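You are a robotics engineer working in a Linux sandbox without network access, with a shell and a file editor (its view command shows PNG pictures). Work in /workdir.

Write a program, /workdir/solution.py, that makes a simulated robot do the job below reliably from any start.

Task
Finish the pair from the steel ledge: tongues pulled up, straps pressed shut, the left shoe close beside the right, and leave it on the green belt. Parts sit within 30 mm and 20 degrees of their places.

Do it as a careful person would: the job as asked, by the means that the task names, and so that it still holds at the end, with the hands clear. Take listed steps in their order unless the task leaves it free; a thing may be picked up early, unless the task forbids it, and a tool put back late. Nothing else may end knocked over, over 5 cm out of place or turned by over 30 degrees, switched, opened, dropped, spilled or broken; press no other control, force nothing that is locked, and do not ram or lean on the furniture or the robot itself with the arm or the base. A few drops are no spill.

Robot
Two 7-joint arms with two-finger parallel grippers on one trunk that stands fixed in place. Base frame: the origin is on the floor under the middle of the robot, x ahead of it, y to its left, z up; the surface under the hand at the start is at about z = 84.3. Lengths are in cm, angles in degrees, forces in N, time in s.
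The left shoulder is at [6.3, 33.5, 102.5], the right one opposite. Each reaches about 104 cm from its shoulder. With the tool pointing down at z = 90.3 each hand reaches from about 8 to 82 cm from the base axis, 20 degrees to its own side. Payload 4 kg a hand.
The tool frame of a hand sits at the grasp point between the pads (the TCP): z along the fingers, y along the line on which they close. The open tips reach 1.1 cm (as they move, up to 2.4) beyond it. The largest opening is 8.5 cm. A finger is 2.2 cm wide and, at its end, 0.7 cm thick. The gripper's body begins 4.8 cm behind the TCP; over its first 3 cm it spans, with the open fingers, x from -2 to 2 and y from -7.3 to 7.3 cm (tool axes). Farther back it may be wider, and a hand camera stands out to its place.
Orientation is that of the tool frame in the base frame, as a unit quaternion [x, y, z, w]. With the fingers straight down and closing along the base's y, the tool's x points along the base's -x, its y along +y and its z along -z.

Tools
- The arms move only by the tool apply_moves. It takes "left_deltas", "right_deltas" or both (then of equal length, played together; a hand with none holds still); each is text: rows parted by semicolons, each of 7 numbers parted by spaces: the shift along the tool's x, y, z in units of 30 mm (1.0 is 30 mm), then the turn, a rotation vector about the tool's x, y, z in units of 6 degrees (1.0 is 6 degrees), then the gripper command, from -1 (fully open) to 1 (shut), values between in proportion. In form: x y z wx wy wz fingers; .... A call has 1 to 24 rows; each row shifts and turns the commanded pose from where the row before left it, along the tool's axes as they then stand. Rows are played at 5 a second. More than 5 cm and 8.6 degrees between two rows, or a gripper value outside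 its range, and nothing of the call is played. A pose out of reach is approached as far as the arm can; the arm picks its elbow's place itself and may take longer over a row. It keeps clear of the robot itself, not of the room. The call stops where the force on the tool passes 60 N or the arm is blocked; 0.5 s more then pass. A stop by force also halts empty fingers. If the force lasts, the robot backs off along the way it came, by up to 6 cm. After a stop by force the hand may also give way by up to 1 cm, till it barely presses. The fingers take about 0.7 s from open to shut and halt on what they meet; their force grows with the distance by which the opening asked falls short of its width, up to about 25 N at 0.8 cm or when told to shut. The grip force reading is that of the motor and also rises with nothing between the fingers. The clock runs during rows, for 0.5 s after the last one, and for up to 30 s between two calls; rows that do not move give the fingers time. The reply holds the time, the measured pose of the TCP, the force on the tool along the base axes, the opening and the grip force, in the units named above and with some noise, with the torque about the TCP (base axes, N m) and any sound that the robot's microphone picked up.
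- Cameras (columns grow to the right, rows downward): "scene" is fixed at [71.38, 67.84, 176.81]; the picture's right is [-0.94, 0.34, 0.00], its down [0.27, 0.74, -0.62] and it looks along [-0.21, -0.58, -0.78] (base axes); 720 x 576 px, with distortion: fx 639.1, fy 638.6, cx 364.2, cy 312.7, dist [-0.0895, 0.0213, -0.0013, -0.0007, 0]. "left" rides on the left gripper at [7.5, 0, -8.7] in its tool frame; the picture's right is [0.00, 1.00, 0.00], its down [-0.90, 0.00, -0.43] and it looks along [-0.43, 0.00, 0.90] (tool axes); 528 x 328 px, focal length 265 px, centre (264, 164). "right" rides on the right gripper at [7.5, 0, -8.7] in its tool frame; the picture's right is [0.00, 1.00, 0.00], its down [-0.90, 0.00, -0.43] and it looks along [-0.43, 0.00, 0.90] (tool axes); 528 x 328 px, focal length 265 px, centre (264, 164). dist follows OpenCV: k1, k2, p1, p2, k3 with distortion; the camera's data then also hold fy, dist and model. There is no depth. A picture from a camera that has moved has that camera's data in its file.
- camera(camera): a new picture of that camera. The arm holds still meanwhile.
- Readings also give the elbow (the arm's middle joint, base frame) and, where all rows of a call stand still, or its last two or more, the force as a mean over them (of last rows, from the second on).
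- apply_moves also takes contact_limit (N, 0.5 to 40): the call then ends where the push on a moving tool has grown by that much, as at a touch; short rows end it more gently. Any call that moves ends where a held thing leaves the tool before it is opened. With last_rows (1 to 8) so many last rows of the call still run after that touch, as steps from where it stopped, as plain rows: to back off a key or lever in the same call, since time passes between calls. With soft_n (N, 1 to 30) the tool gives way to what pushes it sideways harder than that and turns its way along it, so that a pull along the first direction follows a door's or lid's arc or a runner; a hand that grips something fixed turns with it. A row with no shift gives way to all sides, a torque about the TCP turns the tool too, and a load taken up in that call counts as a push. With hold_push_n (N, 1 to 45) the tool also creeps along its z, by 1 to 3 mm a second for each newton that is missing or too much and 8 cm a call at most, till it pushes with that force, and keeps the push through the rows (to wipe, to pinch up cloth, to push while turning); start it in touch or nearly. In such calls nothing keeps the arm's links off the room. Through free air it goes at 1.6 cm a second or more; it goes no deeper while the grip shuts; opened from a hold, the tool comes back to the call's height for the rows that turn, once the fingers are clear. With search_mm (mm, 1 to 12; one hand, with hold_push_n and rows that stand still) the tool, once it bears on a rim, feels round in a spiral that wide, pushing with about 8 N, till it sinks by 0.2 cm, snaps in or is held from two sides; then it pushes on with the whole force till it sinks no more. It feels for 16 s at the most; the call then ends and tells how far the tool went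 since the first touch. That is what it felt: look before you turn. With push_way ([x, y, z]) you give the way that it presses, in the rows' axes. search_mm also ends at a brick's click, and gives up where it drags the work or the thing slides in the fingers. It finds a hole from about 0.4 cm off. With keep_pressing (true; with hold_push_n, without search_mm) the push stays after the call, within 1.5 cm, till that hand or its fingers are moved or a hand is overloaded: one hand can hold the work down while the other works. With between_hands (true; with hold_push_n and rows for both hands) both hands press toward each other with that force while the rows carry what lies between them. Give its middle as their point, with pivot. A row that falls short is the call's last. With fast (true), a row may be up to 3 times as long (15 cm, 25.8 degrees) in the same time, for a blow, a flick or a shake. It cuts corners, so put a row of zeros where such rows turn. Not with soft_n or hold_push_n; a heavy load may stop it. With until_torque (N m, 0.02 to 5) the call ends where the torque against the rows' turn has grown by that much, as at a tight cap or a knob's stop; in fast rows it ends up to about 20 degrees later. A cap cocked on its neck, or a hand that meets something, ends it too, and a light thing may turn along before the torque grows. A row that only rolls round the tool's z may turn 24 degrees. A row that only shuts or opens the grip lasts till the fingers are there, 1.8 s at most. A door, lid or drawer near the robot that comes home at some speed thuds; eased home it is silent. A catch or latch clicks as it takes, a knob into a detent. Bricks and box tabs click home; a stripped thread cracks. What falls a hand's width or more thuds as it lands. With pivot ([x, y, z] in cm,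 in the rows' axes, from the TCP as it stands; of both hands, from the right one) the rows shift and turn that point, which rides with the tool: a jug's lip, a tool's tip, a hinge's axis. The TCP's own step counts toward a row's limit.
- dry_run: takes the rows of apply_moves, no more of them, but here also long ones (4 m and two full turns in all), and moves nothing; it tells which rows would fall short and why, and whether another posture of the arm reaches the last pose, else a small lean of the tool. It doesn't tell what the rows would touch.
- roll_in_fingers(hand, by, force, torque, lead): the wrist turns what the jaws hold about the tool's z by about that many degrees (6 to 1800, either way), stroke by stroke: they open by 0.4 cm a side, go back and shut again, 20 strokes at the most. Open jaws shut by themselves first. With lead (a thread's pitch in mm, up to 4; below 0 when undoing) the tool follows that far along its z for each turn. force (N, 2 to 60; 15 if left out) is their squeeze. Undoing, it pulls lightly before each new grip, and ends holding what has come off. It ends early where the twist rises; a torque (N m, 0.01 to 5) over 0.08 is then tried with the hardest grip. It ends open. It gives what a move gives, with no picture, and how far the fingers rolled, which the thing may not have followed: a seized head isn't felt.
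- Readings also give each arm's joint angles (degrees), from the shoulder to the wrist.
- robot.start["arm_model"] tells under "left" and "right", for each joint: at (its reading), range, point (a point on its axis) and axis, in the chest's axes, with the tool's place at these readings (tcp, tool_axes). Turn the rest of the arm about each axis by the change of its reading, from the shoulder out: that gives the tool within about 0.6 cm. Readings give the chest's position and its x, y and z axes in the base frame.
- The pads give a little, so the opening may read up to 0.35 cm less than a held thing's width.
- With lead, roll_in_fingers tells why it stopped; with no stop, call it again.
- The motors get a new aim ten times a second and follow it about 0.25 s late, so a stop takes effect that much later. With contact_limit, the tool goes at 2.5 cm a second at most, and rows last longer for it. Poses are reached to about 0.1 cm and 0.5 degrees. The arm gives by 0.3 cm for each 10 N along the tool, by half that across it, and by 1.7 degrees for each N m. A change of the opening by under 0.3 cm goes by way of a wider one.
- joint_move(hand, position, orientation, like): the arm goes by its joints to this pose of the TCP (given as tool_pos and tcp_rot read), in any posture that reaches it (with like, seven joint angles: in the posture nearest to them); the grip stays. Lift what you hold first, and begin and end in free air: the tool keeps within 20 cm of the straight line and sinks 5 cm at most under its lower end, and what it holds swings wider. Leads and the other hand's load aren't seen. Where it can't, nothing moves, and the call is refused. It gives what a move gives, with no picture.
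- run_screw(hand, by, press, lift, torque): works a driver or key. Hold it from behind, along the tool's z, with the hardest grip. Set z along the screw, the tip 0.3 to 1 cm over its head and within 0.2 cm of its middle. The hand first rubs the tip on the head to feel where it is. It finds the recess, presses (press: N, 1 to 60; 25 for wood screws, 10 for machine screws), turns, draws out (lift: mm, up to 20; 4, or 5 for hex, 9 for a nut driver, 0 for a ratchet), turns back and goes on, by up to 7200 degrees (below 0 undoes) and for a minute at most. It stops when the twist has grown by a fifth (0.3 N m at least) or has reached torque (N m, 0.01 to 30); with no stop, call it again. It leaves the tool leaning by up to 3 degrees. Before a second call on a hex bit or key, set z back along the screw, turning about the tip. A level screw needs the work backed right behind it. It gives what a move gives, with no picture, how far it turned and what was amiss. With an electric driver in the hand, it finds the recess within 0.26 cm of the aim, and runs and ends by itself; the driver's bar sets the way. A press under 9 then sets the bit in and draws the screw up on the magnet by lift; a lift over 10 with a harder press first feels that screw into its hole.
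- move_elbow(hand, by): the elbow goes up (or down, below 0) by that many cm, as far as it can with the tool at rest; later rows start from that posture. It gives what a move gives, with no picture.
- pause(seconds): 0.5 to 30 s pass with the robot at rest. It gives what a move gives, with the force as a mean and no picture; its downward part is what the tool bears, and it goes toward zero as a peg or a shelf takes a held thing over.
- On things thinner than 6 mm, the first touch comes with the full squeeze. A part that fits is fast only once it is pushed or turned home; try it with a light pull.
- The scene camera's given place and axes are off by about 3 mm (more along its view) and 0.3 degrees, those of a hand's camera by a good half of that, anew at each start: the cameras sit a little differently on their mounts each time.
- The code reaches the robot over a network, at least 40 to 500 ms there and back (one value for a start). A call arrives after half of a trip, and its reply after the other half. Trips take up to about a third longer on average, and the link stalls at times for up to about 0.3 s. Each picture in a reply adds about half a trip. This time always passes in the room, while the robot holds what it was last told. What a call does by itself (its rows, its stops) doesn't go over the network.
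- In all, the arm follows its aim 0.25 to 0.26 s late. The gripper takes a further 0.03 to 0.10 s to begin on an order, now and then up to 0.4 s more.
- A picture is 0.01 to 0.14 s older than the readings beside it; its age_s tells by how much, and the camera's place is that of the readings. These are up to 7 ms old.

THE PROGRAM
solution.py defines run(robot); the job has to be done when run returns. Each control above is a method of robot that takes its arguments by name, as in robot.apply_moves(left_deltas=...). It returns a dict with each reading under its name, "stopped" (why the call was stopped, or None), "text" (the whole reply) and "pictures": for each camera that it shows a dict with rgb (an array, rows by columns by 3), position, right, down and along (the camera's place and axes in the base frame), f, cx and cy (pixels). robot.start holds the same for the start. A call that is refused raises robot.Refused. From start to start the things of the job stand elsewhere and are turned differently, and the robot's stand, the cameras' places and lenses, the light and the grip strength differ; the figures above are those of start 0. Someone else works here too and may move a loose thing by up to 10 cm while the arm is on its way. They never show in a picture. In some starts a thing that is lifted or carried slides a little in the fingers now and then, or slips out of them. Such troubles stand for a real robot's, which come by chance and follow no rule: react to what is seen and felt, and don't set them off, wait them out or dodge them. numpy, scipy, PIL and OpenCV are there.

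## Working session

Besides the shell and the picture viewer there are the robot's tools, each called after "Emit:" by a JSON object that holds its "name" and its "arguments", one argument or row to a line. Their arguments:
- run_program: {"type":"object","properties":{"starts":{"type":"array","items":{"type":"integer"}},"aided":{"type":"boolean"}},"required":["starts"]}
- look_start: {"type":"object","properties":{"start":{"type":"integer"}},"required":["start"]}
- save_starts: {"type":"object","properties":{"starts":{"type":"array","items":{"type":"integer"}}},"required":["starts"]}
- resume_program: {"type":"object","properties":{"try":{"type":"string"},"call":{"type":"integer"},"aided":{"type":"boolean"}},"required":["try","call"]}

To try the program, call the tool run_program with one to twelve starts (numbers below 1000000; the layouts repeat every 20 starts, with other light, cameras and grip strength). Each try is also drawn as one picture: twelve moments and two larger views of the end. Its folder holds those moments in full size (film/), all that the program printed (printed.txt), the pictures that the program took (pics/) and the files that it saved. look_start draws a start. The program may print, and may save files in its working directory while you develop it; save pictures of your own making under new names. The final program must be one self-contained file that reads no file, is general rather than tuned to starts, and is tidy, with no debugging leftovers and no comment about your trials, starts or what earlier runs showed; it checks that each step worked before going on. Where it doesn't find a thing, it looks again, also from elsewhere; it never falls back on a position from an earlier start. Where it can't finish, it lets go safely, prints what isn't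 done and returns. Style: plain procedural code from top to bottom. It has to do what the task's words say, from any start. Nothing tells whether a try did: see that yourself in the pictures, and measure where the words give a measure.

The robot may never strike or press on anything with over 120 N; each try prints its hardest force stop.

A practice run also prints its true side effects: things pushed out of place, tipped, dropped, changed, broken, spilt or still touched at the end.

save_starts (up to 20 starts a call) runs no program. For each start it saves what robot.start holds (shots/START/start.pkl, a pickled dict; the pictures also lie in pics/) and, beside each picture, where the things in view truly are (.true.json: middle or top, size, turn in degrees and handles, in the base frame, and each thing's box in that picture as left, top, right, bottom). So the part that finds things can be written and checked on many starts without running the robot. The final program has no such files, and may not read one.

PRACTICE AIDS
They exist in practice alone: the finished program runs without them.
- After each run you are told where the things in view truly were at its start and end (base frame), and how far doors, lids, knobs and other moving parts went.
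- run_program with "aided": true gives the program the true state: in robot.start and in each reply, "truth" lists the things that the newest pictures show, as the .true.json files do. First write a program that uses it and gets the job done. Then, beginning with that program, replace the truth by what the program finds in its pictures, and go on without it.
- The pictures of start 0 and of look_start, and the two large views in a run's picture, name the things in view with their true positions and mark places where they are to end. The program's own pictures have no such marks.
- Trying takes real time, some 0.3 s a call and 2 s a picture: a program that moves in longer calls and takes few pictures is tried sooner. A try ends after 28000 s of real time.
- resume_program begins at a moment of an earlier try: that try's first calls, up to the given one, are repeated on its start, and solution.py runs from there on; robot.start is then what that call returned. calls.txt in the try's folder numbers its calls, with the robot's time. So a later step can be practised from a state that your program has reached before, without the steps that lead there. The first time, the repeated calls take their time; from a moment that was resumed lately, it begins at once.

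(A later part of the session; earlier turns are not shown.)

```bash
cd /workdir && cat dev/main.py
```

```text
"""Finishes a pair of shoes: tongues up, straps shut, side by side on the green belt.

A shoe's pose is [x, y, z, yaw]: the point under its middle and its turn. In the shoe's own
axes x runs to its right, y to its toe and z up. Lengths are in cm, angles in degrees.
"""
import math

import cv2
import numpy as np
from scipy.interpolate import CubicSpline
from scipy.spatial.transform import Rotation as Rot

# The station.
BELT_Z = 84.3
LEDGE_Z = BELT_Z + 0.7
BELT_WIDTH = 50.0
TRAVEL_Z = LEDGE_Z + 23.0
POSTS = np.array([[-5.6, 0.0], [6.0, 33.0], [6.0, -33.0]])  # the robot's mast and the feet of its arms

# The hand, in the tool's axes.
OPEN, SHUT = -1.0, 1.0
CAMERA = np.array([7.5, 0.0, -8.7])
FINGER_EDGE = np.array([1.1, 0.0, 2.4])  # the edge of the shut fingertips on the camera's side
FACING_TOE = Rot.from_matrix([[0, 1, 0], [1, 0, 0], [0, 0, -1]])

# The shoe. The collar's half runs from its front tip to the heel: x, y, z, radius.
COLLAR_HALF = np.array([
    [1.58, -1.34, 8.34, 0.20], [1.90, -2.44, 8.50, 0.25], [2.22, -3.49, 8.23, 0.31], [2.41, -4.57, 7.83, 0.36],
    [2.40, -5.76, 7.56, 0.40], [2.25, -6.90, 7.64, 0.41], [1.89, -7.94, 7.98, 0.42], [1.37, -8.70, 8.43, 0.42],
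    [0.77, -9.21, 8.81, 0.42], [0.00, -9.39, 9.02, 0.42]])
COLLAR = CubicSpline(np.linspace(0, 1, 19), np.vstack([COLLAR_HALF, COLLAR_HALF[-2::-1] * [-1, 1, 1, 1]]))(
    np.linspace(0, 1, 61))
UPPER = np.array([[x, y, z] for y, z, half in
                  ((1.5, 6.8, 1.6), (3.5, 5.8, 2.0), (5.5, 4.9, 2.2), (7.5, 4.3, 1.6), (8.8, 3.9, 0.7))
                  for x in (-half, 0, half)])
SOLE = np.array([[side * x, y, 2.0] for side in (-1, 1) for x, y in
                 ((0.8, 10.5), (2.3, 9.2), (3.4, 7.3), (4.0, 5.0), (3.8, 2.0), (3.3, -2.0), (3.3, -5.5),
                  (2.8, -8.3), (1.3, -10.1))])
SPINE = np.array([[0.0, y, 0.0] for y in np.linspace(-7.0, 6.6, 9)])
HALF_WIDTH = 4.3
TONGUE_HINGE = np.array([0.0, -0.9, 8.1])
TONGUE_RIM = np.array([[x, -3.3 - 0.19 * x * x, 9.44 - 0.19 * x * x] for x in np.linspace(-1.4, 1.4, 9)])
LABEL_SHUT = np.array([[3.45, -0.8, 6.0], [3.6, -1.0, 5.4]])  # the strap's orange label, on a right shoe
LABEL_OPEN = np.array([[4.7, -0.45, 6.5], [5.1, -0.3, 6.9], [5.2, 0.0, 7.6], [5.0, 0.35, 8.3]])
GRIP_POINT = np.array([0.35, -0.7, 5.7])  # midway between the strap's end and the shoe's other side
OUTWARD = {'left': -1.0, 'right': 1.0}

# The job.
PAIR_SPACING = 10.0
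PAIR_YAW = -90.0  # toes away from the robot, as the finished pairs stand
TONGUE_UP = -7.0  # the least angle that counts as pulled up; 0 is its place, -55 is pushed in
FAR_VIEW, NEAR_VIEW = 28.0, 19.0


def wrap(angle):
    return (angle + 180.0) % 360.0 - 180.0


def placed(pose, points):
    """Points of a shoe in the base frame; pose may hold many poses."""
    pose, points = np.asarray(pose, float)[..., None, :], np.asarray(points, float)
    c, s = np.cos(np.radians(pose[..., 3])), np.sin(np.radians(pose[..., 3]))
    x, y, z = points[..., 0], points[..., 1], points[..., 2]
    return np.stack([pose[..., 0] + c * x - s * y, pose[..., 1] + s * x + c * y, pose[..., 2] + z], -1)


def near(pose, other, distance, angle):
    return np.linalg.norm(pose[:2] - other[:2]) < distance and abs(wrap(pose[3] - other[3])) < angle


def gap(poses, other):
    """The least room between a shoe at any of these poses and another shoe."""
    apart = placed(poses, SPINE)[..., None, :2] - placed(other, SPINE)[:, :2]
    return np.linalg.norm(apart, axis=-1).min() - 2 * HALF_WIDTH


# ---------------------------------------------------------------- pictures

def prepared(picture):
    """The picture with the colour maps that the searches use."""
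    pic = dict(picture)
    for key in ('position', 'right', 'down', 'along'):
        pic[key] = np.asarray(pic[key], float)
    r, g, b = cv2.split(cv2.GaussianBlur(np.asarray(pic['rgb'], np.float32), (0, 0), 0.6))
    pic['orange'] = np.maximum(r - np.maximum(g, b), 0)
    pic['mask'] = ((r - np.maximum(1.3 * g, b)) / (r + 25) > 0.13).astype(np.float32)
    pic['green'] = ((g - r > 12 + 0.1 * g) & (g > 1.03 * b)).astype(np.float32)
    pic['bright'] = (r + g + b) / 3
    pic['colour'] = np.maximum(np.maximum(r, g), b) - np.minimum(np.minimum(r, g), b)
    return pic


def distort(pic, x, y):
    k1, k2, p1, p2, k3 = pic.get('dist', np.zeros(5))
    r2 = np.minimum(x * x + y * y, 1.5)
    s = 1 + r2 * (k1 + r2 * (k2 + r2 * k3))
    return x * s + 2 * p1 * x * y + p2 * (r2 + 2 * x * x), y * s + p1 * (r2 + 2 * y * y) + 2 * p2 * x * y


def project(pic, points):
    """The pixels of points, and how many pixels one cm spans there."""
    d = points - pic['position']
    depth = np.maximum(d @ pic['along'], 1.0)
    x, y = distort(pic, d @ pic['right'] / depth, d @ pic['down'] / depth)
    pixels = np.stack([pic['cx'] - 0.5 + pic['f'] * x, pic['cy'] - 0.5 + pic.get('fy', pic['f']) * y], -1)
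    return pixels, pic['f'] / depth


def on_level(pic, pixel, z):
    """Where the ray through this pixel meets the level z."""
    u = (pixel[0] + 0.5 - pic['cx']) / pic['f']
    v = (pixel[1] + 0.5 - pic['cy']) / pic.get('fy', pic['f'])
    x, y = u, v
    for _ in range(4):
        bent_x, bent_y = distort(pic, x, y)
        x, y = x + u - bent_x, y + v - bent_y
    ray = pic['along'] + x * pic['right'] + y * pic['down']
    return pic['position'] + ray * (z - pic['position'][2]) / min(ray[2], -0.02)


def sample(image, pixels):
    flat = pixels.reshape(-1, pixels.shape[-2], 2).astype(np.float32)
    return cv2.remap(image, flat[..., 0], flat[..., 1], cv2.INTER_LINEAR).reshape(pixels.shape[:-1])


def in_view(pic, pixels):
    rows, cols = pic['bright'].shape
    return (pixels[..., 0] > 3) & (pixels[..., 0] < cols - 4) & (pixels[..., 1] > 3) & (pixels[..., 1] < rows - 4)


def collar_outline(pic, pose, collar=COLLAR):
    """The collar's outer edge in the picture, the outward direction there, and the pixels per cm."""
    pixels, scale = project(pic, placed(pose, collar[:, :3]))
    along = np.gradient(pixels, axis=-2)
    out = np.stack([along[..., 1], -along[..., 0]], -1) / (np.linalg.norm(along, axis=-1, keepdims=True) + 1e-9)
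    return pixels + out * (collar[:, 3] * scale)[..., None], out, scale


def collar_edges(pic, pose, reach):
    """Where the orange really ends, within reach of the collar's expected outer edge."""
    edge, out, scale = collar_outline(pic, pose)
    span = max(2.5, reach * scale.mean())
    steps = np.arange(-span - 2, span + 2.01, 0.5)
    lines = edge[:, None] + out[:, None] * steps[:, None]
    orange, mask = sample(pic['orange'], lines), sample(pic['mask'], lines)
    drop = (orange[:, 2:-6] - orange[:, 6:-2]) * (1.05 - mask[:, 8:])
    k = drop.argmax(1).clip(1, drop.shape[1] - 2)
    i = np.arange(len(k))
    a, b, c = (orange[i, k + j + 2] - orange[i, k + j + 6] for j in (-1, 0, 1))
    shift = steps[k + 4] + 0.25 * np.clip((c - a) / np.maximum(2 * b - a - c, 1e-3), -2, 2)
    found = (drop[i, k] > 14) & (mask[i, k + 2] > 0.4) & in_view(pic, edge)
    return edge + out * shift[:, None], out, found, scale


def fit_collar(pic, pose, free_height=False):
    """The pose that lays the collar on its picture, and the share of its edge that agrees."""
    pose = np.array(pose, float)
    units = np.diag([1.0, 1.0, 1.0 if free_height else 0.0, 10.0])
    for reach in (0.9, 0.6, 0.4, 0.25, 0.25):
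        seen, out, found, scale = collar_edges(pic, pose, reach)
        if found.sum() < 10:
            return pose, 0.0
        for _ in range(2):
            trials = pose + np.vstack([np.zeros(4), 0.01 * units])
            miss = ((collar_outline(pic, trials)[0] - seen) * out).sum(-1)
            slope = (miss[1:] - miss[0]) / 0.01
            weighted = slope * found / (1 + (miss[0] / max(0.6, 0.3 * reach * scale.mean())) ** 2)
            damping = 0.05 * scale.mean() ** 2 * np.eye(4)
            pose -= units @ np.linalg.solve(weighted @ slope.T + damping, weighted @ miss[0])
    miss = ((collar_outline(pic, pose)[0] - seen) * out).sum(-1)
    return pose, float(np.mean(found * np.exp(-(miss / np.maximum(0.9, 0.13 * scale)) ** 2)))


def body_agrees(pic, pose):
    """From 0 to 1: how well a black upper on a white sole shows at this pose."""
    upper, sole = project(pic, placed(pose, UPPER))[0], project(pic, placed(pose, SOLE))[0]
    seen = in_view(pic, upper)
    if seen.sum() < 5:
        return 0.5
    bright, colour = sample(pic['bright'], upper)[seen], sample(pic['colour'], upper)[seen]
    level = np.median(bright)
    black = np.mean((bright < min(level + 25, 115)) & (colour < 14 + 0.2 * bright))
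    white = np.sum((sample(pic['bright'], sole) > level + 55) & (sample(pic['colour'], sole) < 50))
    return 0.6 * black + 0.4 * min(1.0, white / 6)


def floor_under(x, belt_edge):
    return float(np.interp(x, [belt_edge + 1.0, belt_edge + 11.0], [LEDGE_Z, BELT_Z]))


def shoes_in(pic, belt_edge):
    """Every upright shoe in the picture as (score, pose), the best first."""
    count, labels, stats, centres = cv2.connectedComponentsWithStats(pic['mask'].astype(np.uint8))
    shifts = np.arange(-2.1, 2.2, 0.6)
    grid = np.array([[x, y, 0, yaw] for yaw in range(0, 360, 12) for x in shifts for y in shifts], float)
    grid[:, :2] -= placed(grid * [0, 0, 0, 1], [[0, -6.0, 0]])[:, 0, :2]
    shoes = []
    for k in range(1, count):
        middle = on_level(pic, centres[k], LEDGE_Z + 7.5)
        scale = project(pic, middle)[1]
        if not (4 < stats[k, cv2.CC_STAT_AREA] / scale ** 2 < 70 and 5 < middle[0] < 110 and abs(middle[1]) < 80):
            continue
        blob = cv2.GaussianBlur((labels == k).astype(np.float32), (0, 0), 0.25 * scale)
        poses = grid + [middle[0], middle[1], floor_under(middle[0], belt_edge), 0]
        edge, out, _ = collar_outline(pic, poses, COLLAR[::2])
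        match = (sample(blob, edge - out * 0.4 * scale) - sample(blob, edge + out * 0.6 * scale)).mean(1)
        match = match.reshape(-1, len(shifts) ** 2)
        fits = []
        for turn in np.argsort(-match.max(1))[:8]:
            pose = poses[turn * match.shape[1] + match[turn].argmax()]
            pose[2] = floor_under(pose[0], belt_edge)
            pose, share = fit_collar(pic, pose)
            fits.append((share * (0.4 + 0.6 * body_agrees(pic, pose)), pose))
        score, pose = max(fits, key=lambda fit: fit[0])
        if score > 0.5:
            shoes.append((score, np.array([*pose[:3], wrap(pose[3])])))
    return sorted(shoes, key=lambda shoe: -shoe[0])


def tongue_angle(pic, pose):
    """The angle at which the tongue's orange rim shows best, or None where it doesn't show."""
    angles = np.arange(-58.0, 15.0)
    turns = Rot.from_euler('x', -angles[:, None], degrees=True).as_matrix()
    rims = (TONGUE_RIM - TONGUE_HINGE) @ turns.transpose(0, 2, 1) + TONGUE_HINGE
    orange = cv2.GaussianBlur(pic['orange'], (0, 0), 1.0)
    on, before = (sample(orange, project(pic, placed(pose, rims + [0, shift, 0]))[0]) for shift in (0.0, 0.6))
    match = (on - before).mean(1)
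    return float(angles[match.argmax()]) if match.max() > 12 else None


def label_strength(pic, pose, side, spots):
    """How orange the picture is at the strongest of these places of the strap's label."""
    pixels, scale = project(pic, placed(pose, spots * [OUTWARD[side], 1, 1]))
    return float(sample(cv2.GaussianBlur(pic['orange'], (0, 0), 0.2 * scale.mean()), pixels).max())


def green_share(pic, xs):
    """For each distance x ahead of the robot, the share of the table's level that shows green."""
    x, y = np.meshgrid(xs, np.arange(-35.0, 35.0), indexing='ij')
    pixels = project(pic, np.stack([x, y, np.full_like(x, BELT_Z)], -1))[0]
    seen = in_view(pic, pixels)
    return (sample(pic['green'], pixels) * seen).sum(1) / np.maximum(seen.sum(1), 15)


def belt_edge_in(pics):
    """The x of the belt's near edge, or None."""
    xs = np.arange(20.0, 115.0, 0.5)
    green = xs[np.max([green_share(pic, xs) for pic in pics], axis=0) > 0.25]
    stretch = max(np.split(green, np.flatnonzero(np.diff(green) > 4) + 1), key=len)
    return float(stretch[0]) if len(stretch) > 30 else None


# ---------------------------------------------------------------- the arms' reach

def arm_of(start, hand):
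    model = start['arm_model'][hand]
    axes, chest = np.array(start['chest axes']), np.array(start['chest position'])
    joint_axes = np.array(model['axis']) @ axes
    return {'at': np.array(model['at']), 'low': np.array(model['range'])[:, 0], 'high': np.array(model['range'])[:, 1],
            'points': np.array(model['point']) @ axes + chest,
            'axes': joint_axes / np.linalg.norm(joint_axes, axis=1)[:, None],
            'tcp': np.array(model['tcp']) @ axes + chest, 'turn': (np.array(model['tool_axes']) @ axes).T}


def forward(arm, joints):
    """The tool's place and turn, and a point and the axis of each joint, at these joint angles."""
    turn, shift = np.eye(3), np.zeros(3)
    points, axes = [], []
    steps = Rot.from_rotvec(arm['axes'] * (joints - arm['at'])[:, None], degrees=True).as_matrix()
    for point, axis, step in zip(arm['points'], arm['axes'], steps):
        points.append(turn @ point + shift)
        axes.append(turn @ axis)
        shift = shift + turn @ (point - step @ point)
        turn = turn @ step
    return turn @ arm['tcp'] + shift, turn @ arm['turn'], np.array(points), np.array(axes)


def posture_for(arm, target, joints):
    """Joint angles for a tool pose, elbow up, and their margin to the limits (below 0: out of reach)."""
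    joints = np.array(joints, float)
    middle, half = (arm['high'] + arm['low']) / 2, (arm['high'] - arm['low']) / 2
    wanted = target[1].as_matrix()
    for step in range(40):
        tcp, turn, points, axes = forward(arm, joints)
        miss = np.concatenate([(target[0] - tcp) / 30, Rot.from_matrix(wanted @ turn.T).as_rotvec()])
        if step > 15 and np.linalg.norm(miss) < 1e-3:
            break
        jacobian = np.vstack([np.cross(axes, tcp - points).T / 30, axes.T])
        inverse = jacobian.T @ np.linalg.inv(jacobian @ jacobian.T + 1e-3 * np.eye(6))
        change = inverse @ miss
        if step < 15:
            pull = -0.5 * ((joints - middle) / half) ** 9
            pull[:3] += 0.004 * np.cross(axes[:3], points[3] - points[:3])[:, 2]
            change += pull - inverse @ (jacobian @ pull)
        change *= min(1.0, 0.5 / (np.abs(change).max() + 1e-9))
        joints = np.clip(joints + np.degrees(change), arm['low'], arm['high'])
    if np.linalg.norm(miss) > 3e-3 or points[3, 2] < TRAVEL_Z + 5:
        return joints, -1.0
    wrist_room = np.linalg.norm(POSTS - points[5, :2], axis=1).min() - 11.0
    return joints, min((joints - arm['low']).min(), (arm['high'] - joints).min(), 4 * wrist_room)


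def best_posture(arm, way):
    """The posture to begin a way of tool poses in, and the least margin along that way."""
    best = (None, -1.0)
    for roll in (-120.0, 0.0, 120.0):
        first, margin = posture_for(arm, way[0], [0, 25, 0, 85, 0, 70, roll])
< truncated lines 309-483 >
...dates; None if it doesn't show."""
    pic = take_picture(rig, hand)
    return pic if any(seen is shoe for seen in track(rig, pic, shoe)) else None


def find_again(rig, shoe):
    for pic in views_from_elsewhere(rig):
        if any(seen is shoe for seen in track(rig, pic, shoe)):
            return
    raise RuntimeError('a shoe is no longer to be found standing upright')


def approach(rig, shoe, plans_for):
    """Brings a hand over the shoe and takes a close look at it.

    plans_for(pose) lists the ways to do the next step, the best first, as (view's tilt, tool poses, details).
    Returns the hand, the view's tilt and details of the plan that it can reach, and the picture.
    """
    failed = []
    for _ in range(8):
        planned = shoe['pose'].copy()
        own = 'left' if planned[1] > 5 else 'right'
        choices = []
        for rank, (tilt, way, details) in enumerate(plans_for(planned)):
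            views = [view_of(planned, tilt, FAR_VIEW), view_of(planned, tilt, NEAR_VIEW)]
            for hand in rig['arms']:
                if (hand, rank) not in failed:
                    joints, margin = best_posture(rig['arms'][hand], views + way)
                    if margin > 1:
                        merit = min(margin, 15) + 2 * (hand == own) + 3 * (hand not in rig['parked'])
                        choices.append((merit, hand, rank, joints, tilt, way, details))
            if any(choice[0] >= 12 for choice in choices):
                break
        if not choices:
            raise RuntimeError('a shoe stands where neither hand can work on it')
        _, hand, rank, joints, tilt, way, details = max(choices, key=lambda choice: choice[0])
        if not send(rig, hand, view_of(planned, tilt, FAR_VIEW), joints):
            failed.append((hand, rank))
            continue
        if look_at(rig, hand, shoe) is None:
            find_again(rig, shoe)
            continue
        if not near(shoe['pose'], planned, 3, 10):
            failed = []
            continue
        seen = shoe['pose'].copy()
        if not move(rig, hand, [view_of(seen, tilt, NEAR_VIEW)], OPEN) or not in_reach(rig, hand, way, OPEN):
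            failed.append((hand, rank))
            continue
        pic = look_at(rig, hand, shoe)
        if pic is not None and near(shoe['pose'], seen, 1.5, 5):
            return hand, tilt, details, pic
    raise RuntimeError('no hand got a steady look at a shoe')


# ---------------------------------------------------------------- tongues

def hook_ways(pose, tilt, extra=0.0):
    """Tool poses for the shut fingers: over the opening, in behind the tongue, up with it, and out."""
    slope = math.tan(math.radians(tilt))

    def behind_tip(room, z):
        return part_at(pose, [0, -3.5 - room + (6.85 - z) * slope, z], tilt, FINGER_EDGE)

    def lifted(ahead, up):
        return part_at(pose, [0, -3.5 + 1.45 * slope + ahead, 5.4 + up], tilt, FINGER_EDGE)

    pull = [lifted(0.1, 0.05), lifted(0.25, 1.7), lifted(0.45 + extra, 2.8 + extra)]
    return behind_tip(-0.3, 11.0), [behind_tip(0.4, 8.0), behind_tip(0.5, 5.4)], pull, [lifted(-0.9, 2.8 + extra), lifted(-2.2, 7.0)]


def hook_plans(pose):
    for tilt in (25.0, 20.0, 15.0):
        over, down, pull, _ = hook_ways(pose, tilt)
        yield tilt, [over, down[-1], pull[-1]], None


def note_side(shoe, pic):
    """An open strap sticks out to the outer side, which tells a left shoe from a right one."""
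    left, right = (label_strength(pic, shoe['pose'], side, LABEL_OPEN) for side in ('left', 'right'))
    if shoe['side'] is None and abs(left - right) > 4:
        shoe['side'] = 'left' if left > right else 'right'


def tongue_is_up(shoe, pic):
    angle = tongue_angle(pic, shoe['pose'])
    return angle is not None and angle >= TONGUE_UP


def pull_tongue(rig, shoe):
    for attempt in range(6):
        hand, tilt, _, pic = approach(rig, shoe, hook_plans)
        note_side(shoe, pic)
        if tongue_is_up(shoe, pic):
            return
        over, down, pull, out = hook_ways(shoe['pose'], tilt, extra=min(0.2 * attempt, 0.5))
        if move(rig, hand, [over], SHUT, step=2.0, contact_limit=6) and \
                move(rig, hand, down, SHUT, step=0.6, contact_limit=6) and \
                move(rig, hand, pull, SHUT, step=0.3, contact_limit=10):
            move(rig, hand, out, SHUT, step=1.0)
        else:
            position, turn = tool_now(rig, hand)
            move(rig, hand, [(position - turn.apply([0, 0, 7.0]), turn)], SHUT, step=1.5)
        move(rig, hand, [view_of(shoe['pose'], tilt, NEAR_VIEW)], OPEN)
        pic = look_at(rig, hand, shoe)
        if pic is not None and tongue_is_up(shoe, pic):
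            return
    raise RuntimeError('a tongue would not come up')


# ---------------------------------------------------------------- straps

def grip_at(pose, side, tilt, outward=0.0, up=0.0):
    return tool_at(pose, (GRIP_POINT + [outward, 0, up]) * [OUTWARD[side], 1, 1], tilt)


def squeeze(rig, hand):
    """Shuts the fingers; True if they hold something as wide as a shoe at its strap."""
    play(rig, hand, [[0, 0, 0, 0, 0, 0, grip] for grip in (-0.85, -0.7, -0.55, SHUT, SHUT, SHUT)])
    return 6.3 < rig['reply'][hand + '_grip_width'] < 7.9


def let_go(rig, hand):
    """Opens the fingers and takes them straight up, clear of the shoes."""
    play(rig, hand, [[0, 0, 0, 0, 0, 0, OPEN]] * 3)
    rise(rig, hand, LEDGE_Z + 15, OPEN)


def strap_is_shut(shoe, pic):
    """A strap that has not caught springs out again, and its label with it."""
    shut, out = (label_strength(pic, shoe['pose'], shoe['side'], spots) for spots in (LABEL_SHUT, LABEL_OPEN))
    return shut > 4 and out < 0.4 * shut


def inspect(rig, hand, shoe, tilt):
    """A close picture from the strap's side, or None."""
    move(rig, hand, [view_of(shoe['pose'], tilt, NEAR_VIEW, 4.0 * OUTWARD[shoe['side']])], OPEN)
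    return look_at(rig, hand, shoe)


def press_strap(rig, shoe):
    """One finger folds the strap down the shoe's side, then the two press it on."""
    side = shoe['side']

    def plans(pose):
        return [(tilt, [grip_at(pose, side, 0.0, 0.7, 6.0), grip_at(pose, side, 0.0)], None) for tilt in (20.0, 10.0)]

    for _ in range(4):
        hand, tilt, _, _ = approach(rig, shoe, plans)
        pose = shoe['pose']
        fold = [grip_at(pose, side, 0.0, outward, up) for outward, up in ((0.7, 2.8), (0.35, 1.8), (0.0, 0.8), (0.0, -STRAP_SLACK))]
        if move(rig, hand, [grip_at(pose, side, 0.0, 0.7, 6.0)], OPEN) and \
                move(rig, hand, fold + [grip_at(pose, side, 0.0)], OPEN, step=0.6, contact_limit=7):
            squeeze(rig, hand)
        let_go(rig, hand)
        pic = inspect(rig, hand, shoe, tilt)
        if pic is not None and strap_is_shut(shoe, pic):
            return
    raise RuntimeError('the %s strap would not stay shut' % side)

STRAP_SLACK = 0.3

# ---------------------------------------------------------------- carrying

def beside(right):
    """The left shoe's pose beside a right shoe."""
    return np.array([*placed(right, [[-PAIR_SPACING, 0, 0]])[0], right[3]])


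def on_belt(rig, pose, room):
    xs = placed(pose, SPINE)[:, 0] - rig['belt_edge']
    return HALF_WIDTH + room < xs.min() and xs.max() < BELT_WIDTH - HALF_WIDTH - room and abs(pose[1]) < 27


def suits_pair(rig, right):
    """Whether there is room on the belt, within reach, for a right shoe at this pose and a left one beside it."""
    both = np.array([right, beside(right)])
    return (abs(wrap(right[3] - PAIR_YAW)) < 15 and all(on_belt(rig, pose, 3.0) for pose in both) and
            all(gap(both, other['pose']) > 4 for other in rig['others']) and
            all(max(best_posture(arm, [grip_at(pose, 'right', 10.0, up=3.0)])[1] for arm in rig['arms'].values()) > 12
                for pose in both))


def place_for_pair(rig):
    """The right shoe's place on the belt: near the middle, but within easy reach."""
    edge = rig['belt_edge']
    for y in (-5.0, -12.0, 2.0, -20.0, 10.0):
        for x in (np.clip(66.0, edge + 16.0, edge + 20.5), edge + 15.0):
            pose = np.array([x, y, BELT_Z, PAIR_YAW])
            if suits_pair(rig, pose):
                return pose
    raise RuntimeError('there is no free place on the belt within reach')


def route_poses(route):
    return np.vstack([np.linspace(a, b, 14) for a, b in zip(route, route[1:])])


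def routes(rig, shoe, goal):
    """Routes of shoe poses to the goal, as (lift, poses): low ones round the other shoes first, then high ones."""
    begin = shoe['pose']
    obstacles = [other['pose'] for other in rig['pair'] + rig['others'] if other is not shoe]
    room = [min(1.5, gap(begin, other) - 0.1, gap(goal, other) - 0.1) for other in obstacles]
    short = wrap(goal[3] - begin[3])
    turns = [short] + ([short - math.copysign(360, short)] if abs(short) > 120 else [])
    vias = [(begin[:2] + goal[:2]) / 2] + [np.array([x, y]) for x in np.arange(begin[0] - 4, goal[0] + 6, 4.0)
                                           for y in np.arange(-28.0, 42.0, 4.0)]
    vias.sort(key=lambda via: np.linalg.norm(via - begin[:2]) + np.linalg.norm(via - goal[:2]))
    low, high = [], []
    for turn in turns:
        end = np.array([*goal[:3], begin[3] + turn])
        high.append((12.0, [begin, (begin + end) / 2, end]))
        candidates = ([begin, np.array([*via, goal[2], begin[3] + a * turn]), np.array([*via, goal[2], begin[3] + b * turn]), end]
                      for via in vias for a, b in ((0.5, 0.5), (0, 0), (1, 1), (0, 1)))
        for route in candidates:
            poses = route_poses(route)
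            if all(gap(poses, other) > least for other, least in zip(obstacles, room)):
                low.append((2.0, route))
                break
    return low + high


def carry_way(route, side, tilt, lift, count):
    """The tool's poses along a route, lifted."""
    z = max(route[0][2], route[-1][2])
    poses = [pose for a, b in zip(route, route[1:]) if not np.allclose(a, b)
             for pose in np.linspace(a, b, 2 + int(abs(b[3] - a[3]) / count))[1:]]
    return [grip_at([pose[0], pose[1], z, pose[3]], side, tilt, up=lift) for pose in poses]


def carry(rig, shoe, goal):
    """Picks the shoe up by its strap and stands it at the goal, or wherever the carrying has to stop."""
    side = shoe['side']

    def plans(pose):
        for lift, route in routes(rig, shoe, goal):
            for view_tilt, tilt in ((20.0, 10.0), (10.0, 10.0), (10.0, 0.0)):
                way = [grip_at(pose, side, tilt)] + carry_way(route, side, tilt, lift, 45) + [grip_at(goal, side, tilt)]
                yield view_tilt, way, (tilt, lift, route)

    hand, view_tilt, (tilt, lift, route), _ = approach(rig, shoe, plans)
    pose = shoe['pose']
    route = [np.array([*pose[:3], route[0][3] + wrap(pose[3] - route[0][3])])] + route[1:]
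    grip = grip_at(pose, side, tilt)
    if move(rig, hand, [grip_at(pose, side, tilt, up=6.0)], OPEN) and \
            move(rig, hand, [grip], OPEN, step=0.6, contact_limit=7) and squeeze(rig, hand):
        if move(rig, hand, [grip_at(pose, side, tilt, up=lift)], SHUT, step=1.0):
            move(rig, hand, carry_way(route, side, tilt, lift, 15), SHUT, step=2.0, turn_step=6.0)
        position, turn = tool_now(rig, hand)
        floor = floor_under(position[0], rig['belt_edge'])
        move(rig, hand, [(np.array([*position[:2], floor + GRIP_POINT[2] - 0.3]), turn)], SHUT, step=0.3, contact_limit=4)
        toe = turn.apply([1.0, 0.0, 0.0])
        yaw = math.degrees(math.atan2(-toe[0], toe[1]))
        under = placed([*position[:2], floor, yaw], [GRIP_POINT * [-OUTWARD[side], -1, 0]])[0]
        shoe['pose'] = np.array([*under, yaw])
    let_go(rig, hand)
    return inspect(rig, hand, shoe, 25.0 if shoe['pose'][0] > 60 else view_tilt)


def stand_at(rig, shoe, goal_now, good):
    """Carries the shoe to goal_now() until good() holds."""
    for _ in range(6):
        track(rig, take_picture(rig, 'scene'))
        if carry(rig, shoe, goal_now()) is None:
            check(rig, shoe)
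        if good():
            return
    raise RuntimeError('the %s shoe could not be stood at its place' % shoe['side'])


def check(rig, shoe):
    """Looks closely at a shoe; returns whether its tongue is up and whether its strap is shut."""
    for _ in range(3):
        hand, tilt, _, pic = approach(rig, shoe, lambda pose: [(tilt, [], None) for tilt in (25.0, 15.0)])
        up = tongue_is_up(shoe, pic)
        pic = inspect(rig, hand, shoe, tilt)
        if pic is not None:
            return up, strap_is_shut(shoe, pic)
    raise RuntimeError('the %s shoe could not be checked' % shoe['side'])


# ---------------------------------------------------------------- the job

def name_shoes(rig):
    """The left and the right shoe."""
    first, second = rig['pair']
    for shoe, other in ((first, second), (second, first)):
        if shoe['side'] is None and other['side'] is not None:
            shoe['side'] = 'left' if other['side'] == 'right' else 'right'
    if {first['side'], second['side']} != {'left', 'right'}:
        raise RuntimeError('the left shoe could not be told from the right')
    return (first, second) if first['side'] == 'left' else (second, first)


def finish_pair(rig, todo):
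    survey(rig)
    rig['pair'].sort(key=lambda shoe: shoe['pose'][1])
    for shoe in rig['pair']:
        pull_tongue(rig, shoe)
    todo.remove('tongues pulled up')

    left, right = name_shoes(rig)
    press_strap(rig, left)
    press_strap(rig, right)
    todo.remove('straps pressed shut')

    def paired():
        return near(left['pose'], beside(right['pose']), 1.2, 7) and on_belt(rig, left['pose'], 2.0)

    for _ in range(4):
        if not suits_pair(rig, right['pose']):
            stand_at(rig, right, lambda: place_for_pair(rig), lambda: suits_pair(rig, right['pose']))
        if not paired():
            stand_at(rig, left, lambda: beside(right['pose']), paired)
        sound = True
        for shoe in (left, right):
            up, shut = check(rig, shoe)
            if not up:
                pull_tongue(rig, shoe)
            if not shut:
                press_strap(rig, shoe)
            sound = sound and up and shut
        if sound and paired() and on_belt(rig, right['pose'], 2.0):
            todo.clear()
            return
    raise RuntimeError('the pair did not pass its last check')


def run(robot):
    rig = {'robot': robot, 'reply': robot.start, 'parked': set(),
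           'arms': {hand: arm_of(robot.start, hand) for hand in ('left', 'right')}}
    todo = ['tongues pulled up', 'straps pressed shut', 'left shoe beside the right', 'pair on the belt']
    try:
        finish_pair(rig, todo)
        print('The pair is finished and stands on the belt.')
    except (RuntimeError, robot.Refused) as trouble:
        print('Not done: %s (%s).' % (', '.join(todo), trouble))
    for hand in ('left', 'right'):
        rise(rig, hand, TRAVEL_Z, OPEN)
```

```bash
cd /workdir && cat dev/harness.py && ls runs dev
```

```text
# ======== development harness
import time as _time
_LOG = []
def _log(*a):
    _LOG.append(' '.join(str(x) for x in a))
    open('log.txt', 'w').write('\n'.join(_LOG) + '\n')
_T = {}
def _state():
    out = []
    for side in ('left', 'right'):
        t = _T.get(side + ' shoe of junior size')
        if t:
            out.append('%s %s %s t%s T%s S%s' % (side[0].upper(), t['centre'], t['yaw'], t['tilt'], _T.get(side + ' shoe tongue', {}).get('now'),
                       [_T.get(side + ' shoe strap' + k, {}).get('now') for k in (' root', ' middle', '')]))
    return ' | '.join(out)
class _Proxy:
    def __init__(self, r):
        self._r, self.start, self.Refused, self.last, self.n = r, r.start, r.Refused, '', 0
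        for t in r.start.get('truth') or []: _T[t['name']] = t
    def __getattr__(self, name):
        def f(**kw):
            self.n += 1
            try:
                r = getattr(self._r, name)(**kw)
            except self.Refused as e:
                _log(self.n, name, 'REFUSED', e); raise
            for t in r.get('truth') or []: _T[t['name']] = t
            hand = kw.get('hand') or kw.get('camera') or ('left' if 'left_deltas' in kw else 'right')
            msg = ''
            if hand + '_tool_pos' in r:
                extra = [l for l in r['text'].split('\n') if not l.startswith(('left_', 'right_', 'chest', 'time', 'left joints', 'right joints'))]
                msg = 't%.0f %s F%s w%.2f g%.0f %s %s' % (r['time_s'], r[hand + '_tool_pos'], r[hand + '_contact_force'], r[hand + '_grip_width'], r[hand + '_grip_force'],
                       [int(v) for v in r[hand + '_joint angles']] if name == 'joint_move' else '', ('!! %s %s' % (r['stopped'], extra)) if extra or r['stopped'] else '')
            elif name == 'dry_run': msg = r['text'] if 'short' not in r['text'] else '!! ' + r['text']
            _log(self.n, name, hand, msg)
            s = _state()
            if s != self.last: _log('      true', s); self.last = s
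            return r
        return f
def _wrap(name, show):
    inner = globals()[name]
    def f(*a, **k):
        if show is None: _log('>>', name, [x.get('side') for x in a if isinstance(x, dict) and 'side' in x])
        r = inner(*a, **k)
        if show is not None: _log('   ', name, show(r, *a))
        else: _log('<<', name, _state())
        return r
    globals()[name] = f
for _n in ('pull_tongue', 'press_strap', 'carry', 'check', 'find_again'): _wrap(_n, None)
_wrap('tongue_angle', lambda r, *a: r)
_wrap('label_strength', lambda r, pic, pose, side, spots: '%s %s %.1f' % (side, 'shut' if spots is LABEL_SHUT else 'open', r))
_wrap('shoes_in', lambda r, *a: [(round(float(s), 2), p.round(2).tolist()) for s, p in r])
_wrap('belt_edge_in', lambda r, *a: r)
_wrap('approach', lambda r, *a: (r[0], r[1], r[2] and (r[2][0], r[2][1], [np.round(p, 1).tolist() for p in r[2][2]])))
_run = run
def run(robot):
    t0 = _time.process_time()
    _run(_Proxy(robot))
    _log('cpu', _time.process_time() - t0)
dev:
bundle.py
e1.py
e2.py
e3.py
e4.py
evdet.py
harness.py
kin.py
lib0.py
lib1.py
main.py
mont.py
see.py
vis.py

runs:
002_start3
003_start3
004_start3
005_start12
006_start12
007_start12
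008_start0
008_start1
```

```bash
cd /workdir && sed -n 300,490p dev/main.py
```

```text
    return joints, min((joints - arm['low']).min(), (arm['high'] - joints).min(), 4 * wrist_room)


def best_posture(arm, way):
    """The posture to begin a way of tool poses in, and the least margin along that way."""
    best = (None, -1.0)
    for roll in (-120.0, 0.0, 120.0):
        first, margin = posture_for(arm, way[0], [0, 25, 0, 85, 0, 70, roll])
        joints = first
        for target in way[1:]:
            if margin <= best[1]:
                break
            joints, next_margin = posture_for(arm, target, joints)
            margin = min(margin, next_margin)
        if margin > best[1]:
            best = (first, margin)
    return best


def tool_at(pose, point, tilt):
    """The tool at a point of a shoe: fingers across it, camera on the toe's side, leaning back by tilt."""
    return placed(pose, [point])[0], Rot.from_euler('ZX', [pose[3], tilt], degrees=True) * FACING_TOE


def part_at(pose, point, tilt, part):
    """As tool_at, but with that part of the hand at the point."""
    position, turn = tool_at(pose, point, tilt)
    return position - turn.apply(part), turn


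def view_of(pose, tilt, distance, aside=0.0):
    """The tool pose from which its camera looks down on the tongue and the strap."""
    slant = math.radians(tilt - 15)
    camera = [aside, -3.5 - distance * math.sin(slant), 8.5 + distance * math.cos(slant)]
    return part_at(pose, camera, tilt, CAMERA)


# ---------------------------------------------------------------- moving

def tool_now(rig, hand):
    return np.array(rig['reply'][hand + '_tool_pos']), Rot.from_quat(rig['reply'][hand + '_tcp_rot'])


def rows_along(begin, way, grip, step, turn_step):
    position, turn = begin
    rows = []
    for next_position, next_turn in way:
        twist = (turn.inv() * next_turn).as_rotvec(degrees=True)
        count = max(1, math.ceil(np.linalg.norm(next_position - position) / step),
                    math.ceil(np.linalg.norm(twist) / turn_step))
        for _ in range(count):
            rows.append([*turn.inv().apply(next_position - position) / count / 3, *twist / count / 6, grip])
            turn = turn * Rot.from_rotvec(twist / count, degrees=True)
        position = next_position
    return rows


def rows_text(rows):
    return '; '.join(' '.join('%.4f' % value for value in row) for row in rows)


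def play(rig, hand, rows, **options):
    """Plays the rows; False if they were stopped."""
    for first in range(0, len(rows), 24):
        rig['reply'] = rig['robot'].apply_moves(**{hand + '_deltas': rows_text(rows[first:first + 24])}, **options)
        if rig['reply']['stopped']:
            return False
    return True


def move(rig, hand, way, grip, step=3.5, turn_step=7.0, **options):
    """Moves the tool straight through these poses; True if it got to the last one."""
    rows = rows_along(tool_now(rig, hand), way, grip, step, turn_step) + [[0, 0, 0, 0, 0, 0, grip]] * 2
    if not play(rig, hand, rows, **options):
        return False
    position, turn = tool_now(rig, hand)
    return np.linalg.norm(position - way[-1][0]) < 0.7 and (turn.inv() * way[-1][1]).magnitude() < math.radians(3)


def in_reach(rig, hand, way, grip):
    rows = rows_along(tool_now(rig, hand), way, grip, 100.0, 180.0)
    return 'short' not in rig['robot'].dry_run(**{hand + '_deltas': rows_text(rows)})['text']


def rise(rig, hand, z, grip):
    position, turn = tool_now(rig, hand)
    if position[2] < z - 0.5:
        move(rig, hand, [(np.array([position[0], position[1], z]), turn)], grip, step=2.5)


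def swing(rig, hand, target, joints):
    """Takes the empty hand through free air to a pose, in this posture; True if it got there."""
    position, turn = tool_now(rig, hand)
    if np.abs(np.array(rig['reply'][hand + '_joint angles']) - joints).max() < 45 and \
            np.linalg.norm(target[0] - position) < 20 and position[2] > LEDGE_Z + 14:
        if move(rig, hand, [target], OPEN):
            return True
    rise(rig, hand, TRAVEL_Z, OPEN)
    try:
        rig['reply'] = rig['robot'].joint_move(hand=hand, position=[float(v) for v in target[0]],
                                               orientation=[float(v) for v in target[1].as_quat()],
                                               like=[float(v) for v in joints])
    except rig['robot'].Refused:
        return False
    return not rig['reply']['stopped'] and np.linalg.norm(tool_now(rig, hand)[0] - target[0]) < 1.5


def park(rig, hand):
    """Takes a hand up and out to its own side."""
    if hand in rig['parked']:
        return
    joints = np.array([-40.0, 0.0, 0.0, 88.0, 0.0, 92.0, np.clip(rig['reply'][hand + '_joint angles'][6], -150, 150)])
    position, turn = forward(rig['arms'][hand], joints)[:2]
    if swing(rig, hand, (position, Rot.from_matrix(turn)), joints):
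        rig['parked'].add(hand)


def send(rig, hand, target, joints):
    """As swing, with the other hand out of the way first."""
    park(rig, 'right' if hand == 'left' else 'left')
    rig['parked'].discard(hand)
    return swing(rig, hand, target, joints)


# ---------------------------------------------------------------- keeping track of the shoes

def take_picture(rig, camera):
    return prepared(rig['robot'].camera(camera=camera)['pictures'][camera])


def views_from_elsewhere(rig):
    """Yields pictures of the ledge and the belt: from the scene camera, then from the hands at several places."""
    park(rig, 'left')
    park(rig, 'right')
    yield take_picture(rig, 'scene')
    for hand, x, y in (('left', 38, 22), ('left', 54, 22), ('left', 38, 42),
                       ('right', 38, -8), ('right', 54, -8), ('right', 38, -28), ('right', 66, -12)):
        target = tool_at([x, y, LEDGE_Z, -90.0], [0, 0, 34.0], 10.0)
        joints, margin = best_posture(rig['arms'][hand], [target])
        if margin > 0 and send(rig, hand, target, joints):
            yield take_picture(rig, hand)


def survey(rig):
    """Finds the belt, the two shoes on the ledge, and the shoes that are on the belt already."""
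    pics = [prepared(picture) for picture in rig['robot'].start['pictures'].values()]
    more = views_from_elsewhere(rig)
    while True:
        edge = belt_edge_in(pics)
        if edge is not None:
            poses = []
            for _, pose in sorted((shoe for pic in pics for shoe in shoes_in(pic, edge)), key=lambda shoe: -shoe[0]):
                if not any(near(pose, known, 7, 181) for known in poses):
                    poses.append(pose)
            on_ledge = [pose for pose in poses if edge - 30 < pose[0] < edge + 6]
            if len(on_ledge) >= 2:
                rig['belt_edge'] = edge
                rig['pair'] = [{'pose': pose, 'side': None} for pose in on_ledge[:2]]
                rig['others'] = [{'pose': pose} for pose in poses if not any(pose is own for own in on_ledge[:2])]
                return
        pics.append(next(more, None))
        if pics[-1] is None:
            raise RuntimeError('the belt and two shoes on the ledge were not found')


def track(rig, pic, closely=None):
    """Updates the known shoes from a picture and returns those that it shows."""
    known = rig['pair'] + rig['others']
    found = [pose for _, pose in shoes_in(pic, rig['belt_edge'])]
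    distances = sorted((np.linalg.norm(shoe['pose'][:2] - pose[:2]), i, j)
                       for i, shoe in enumerate(known) for j, pose in enumerate(found))
    matched = {}
    for distance, i, j in distances:
        if i not in matched and j not in matched.values() and distance < (16 if i < 2 else 4):
            matched[i] = j
            if known[i] is closely or not near(known[i]['pose'], found[j], 2.5, 12):
                known[i]['pose'] = found[j]
    rig['others'] += [{'pose': pose} for j, pose in enumerate(found) if j not in matched.values()]
    return [known[i] for i in matched]


def look_at(rig, hand, shoe):
    """A picture from this hand that shows the shoe, whose pose it updates; None if it doesn't show."""
    pic = take_picture(rig, hand)
    return pic if any(seen is shoe for seen in track(rig, pic, shoe)) else None


def find_again(rig, shoe):
    for pic in views_from_elsewhere(rig):
        if any(seen is shoe for seen in track(rig, pic, shoe)):
            return
```

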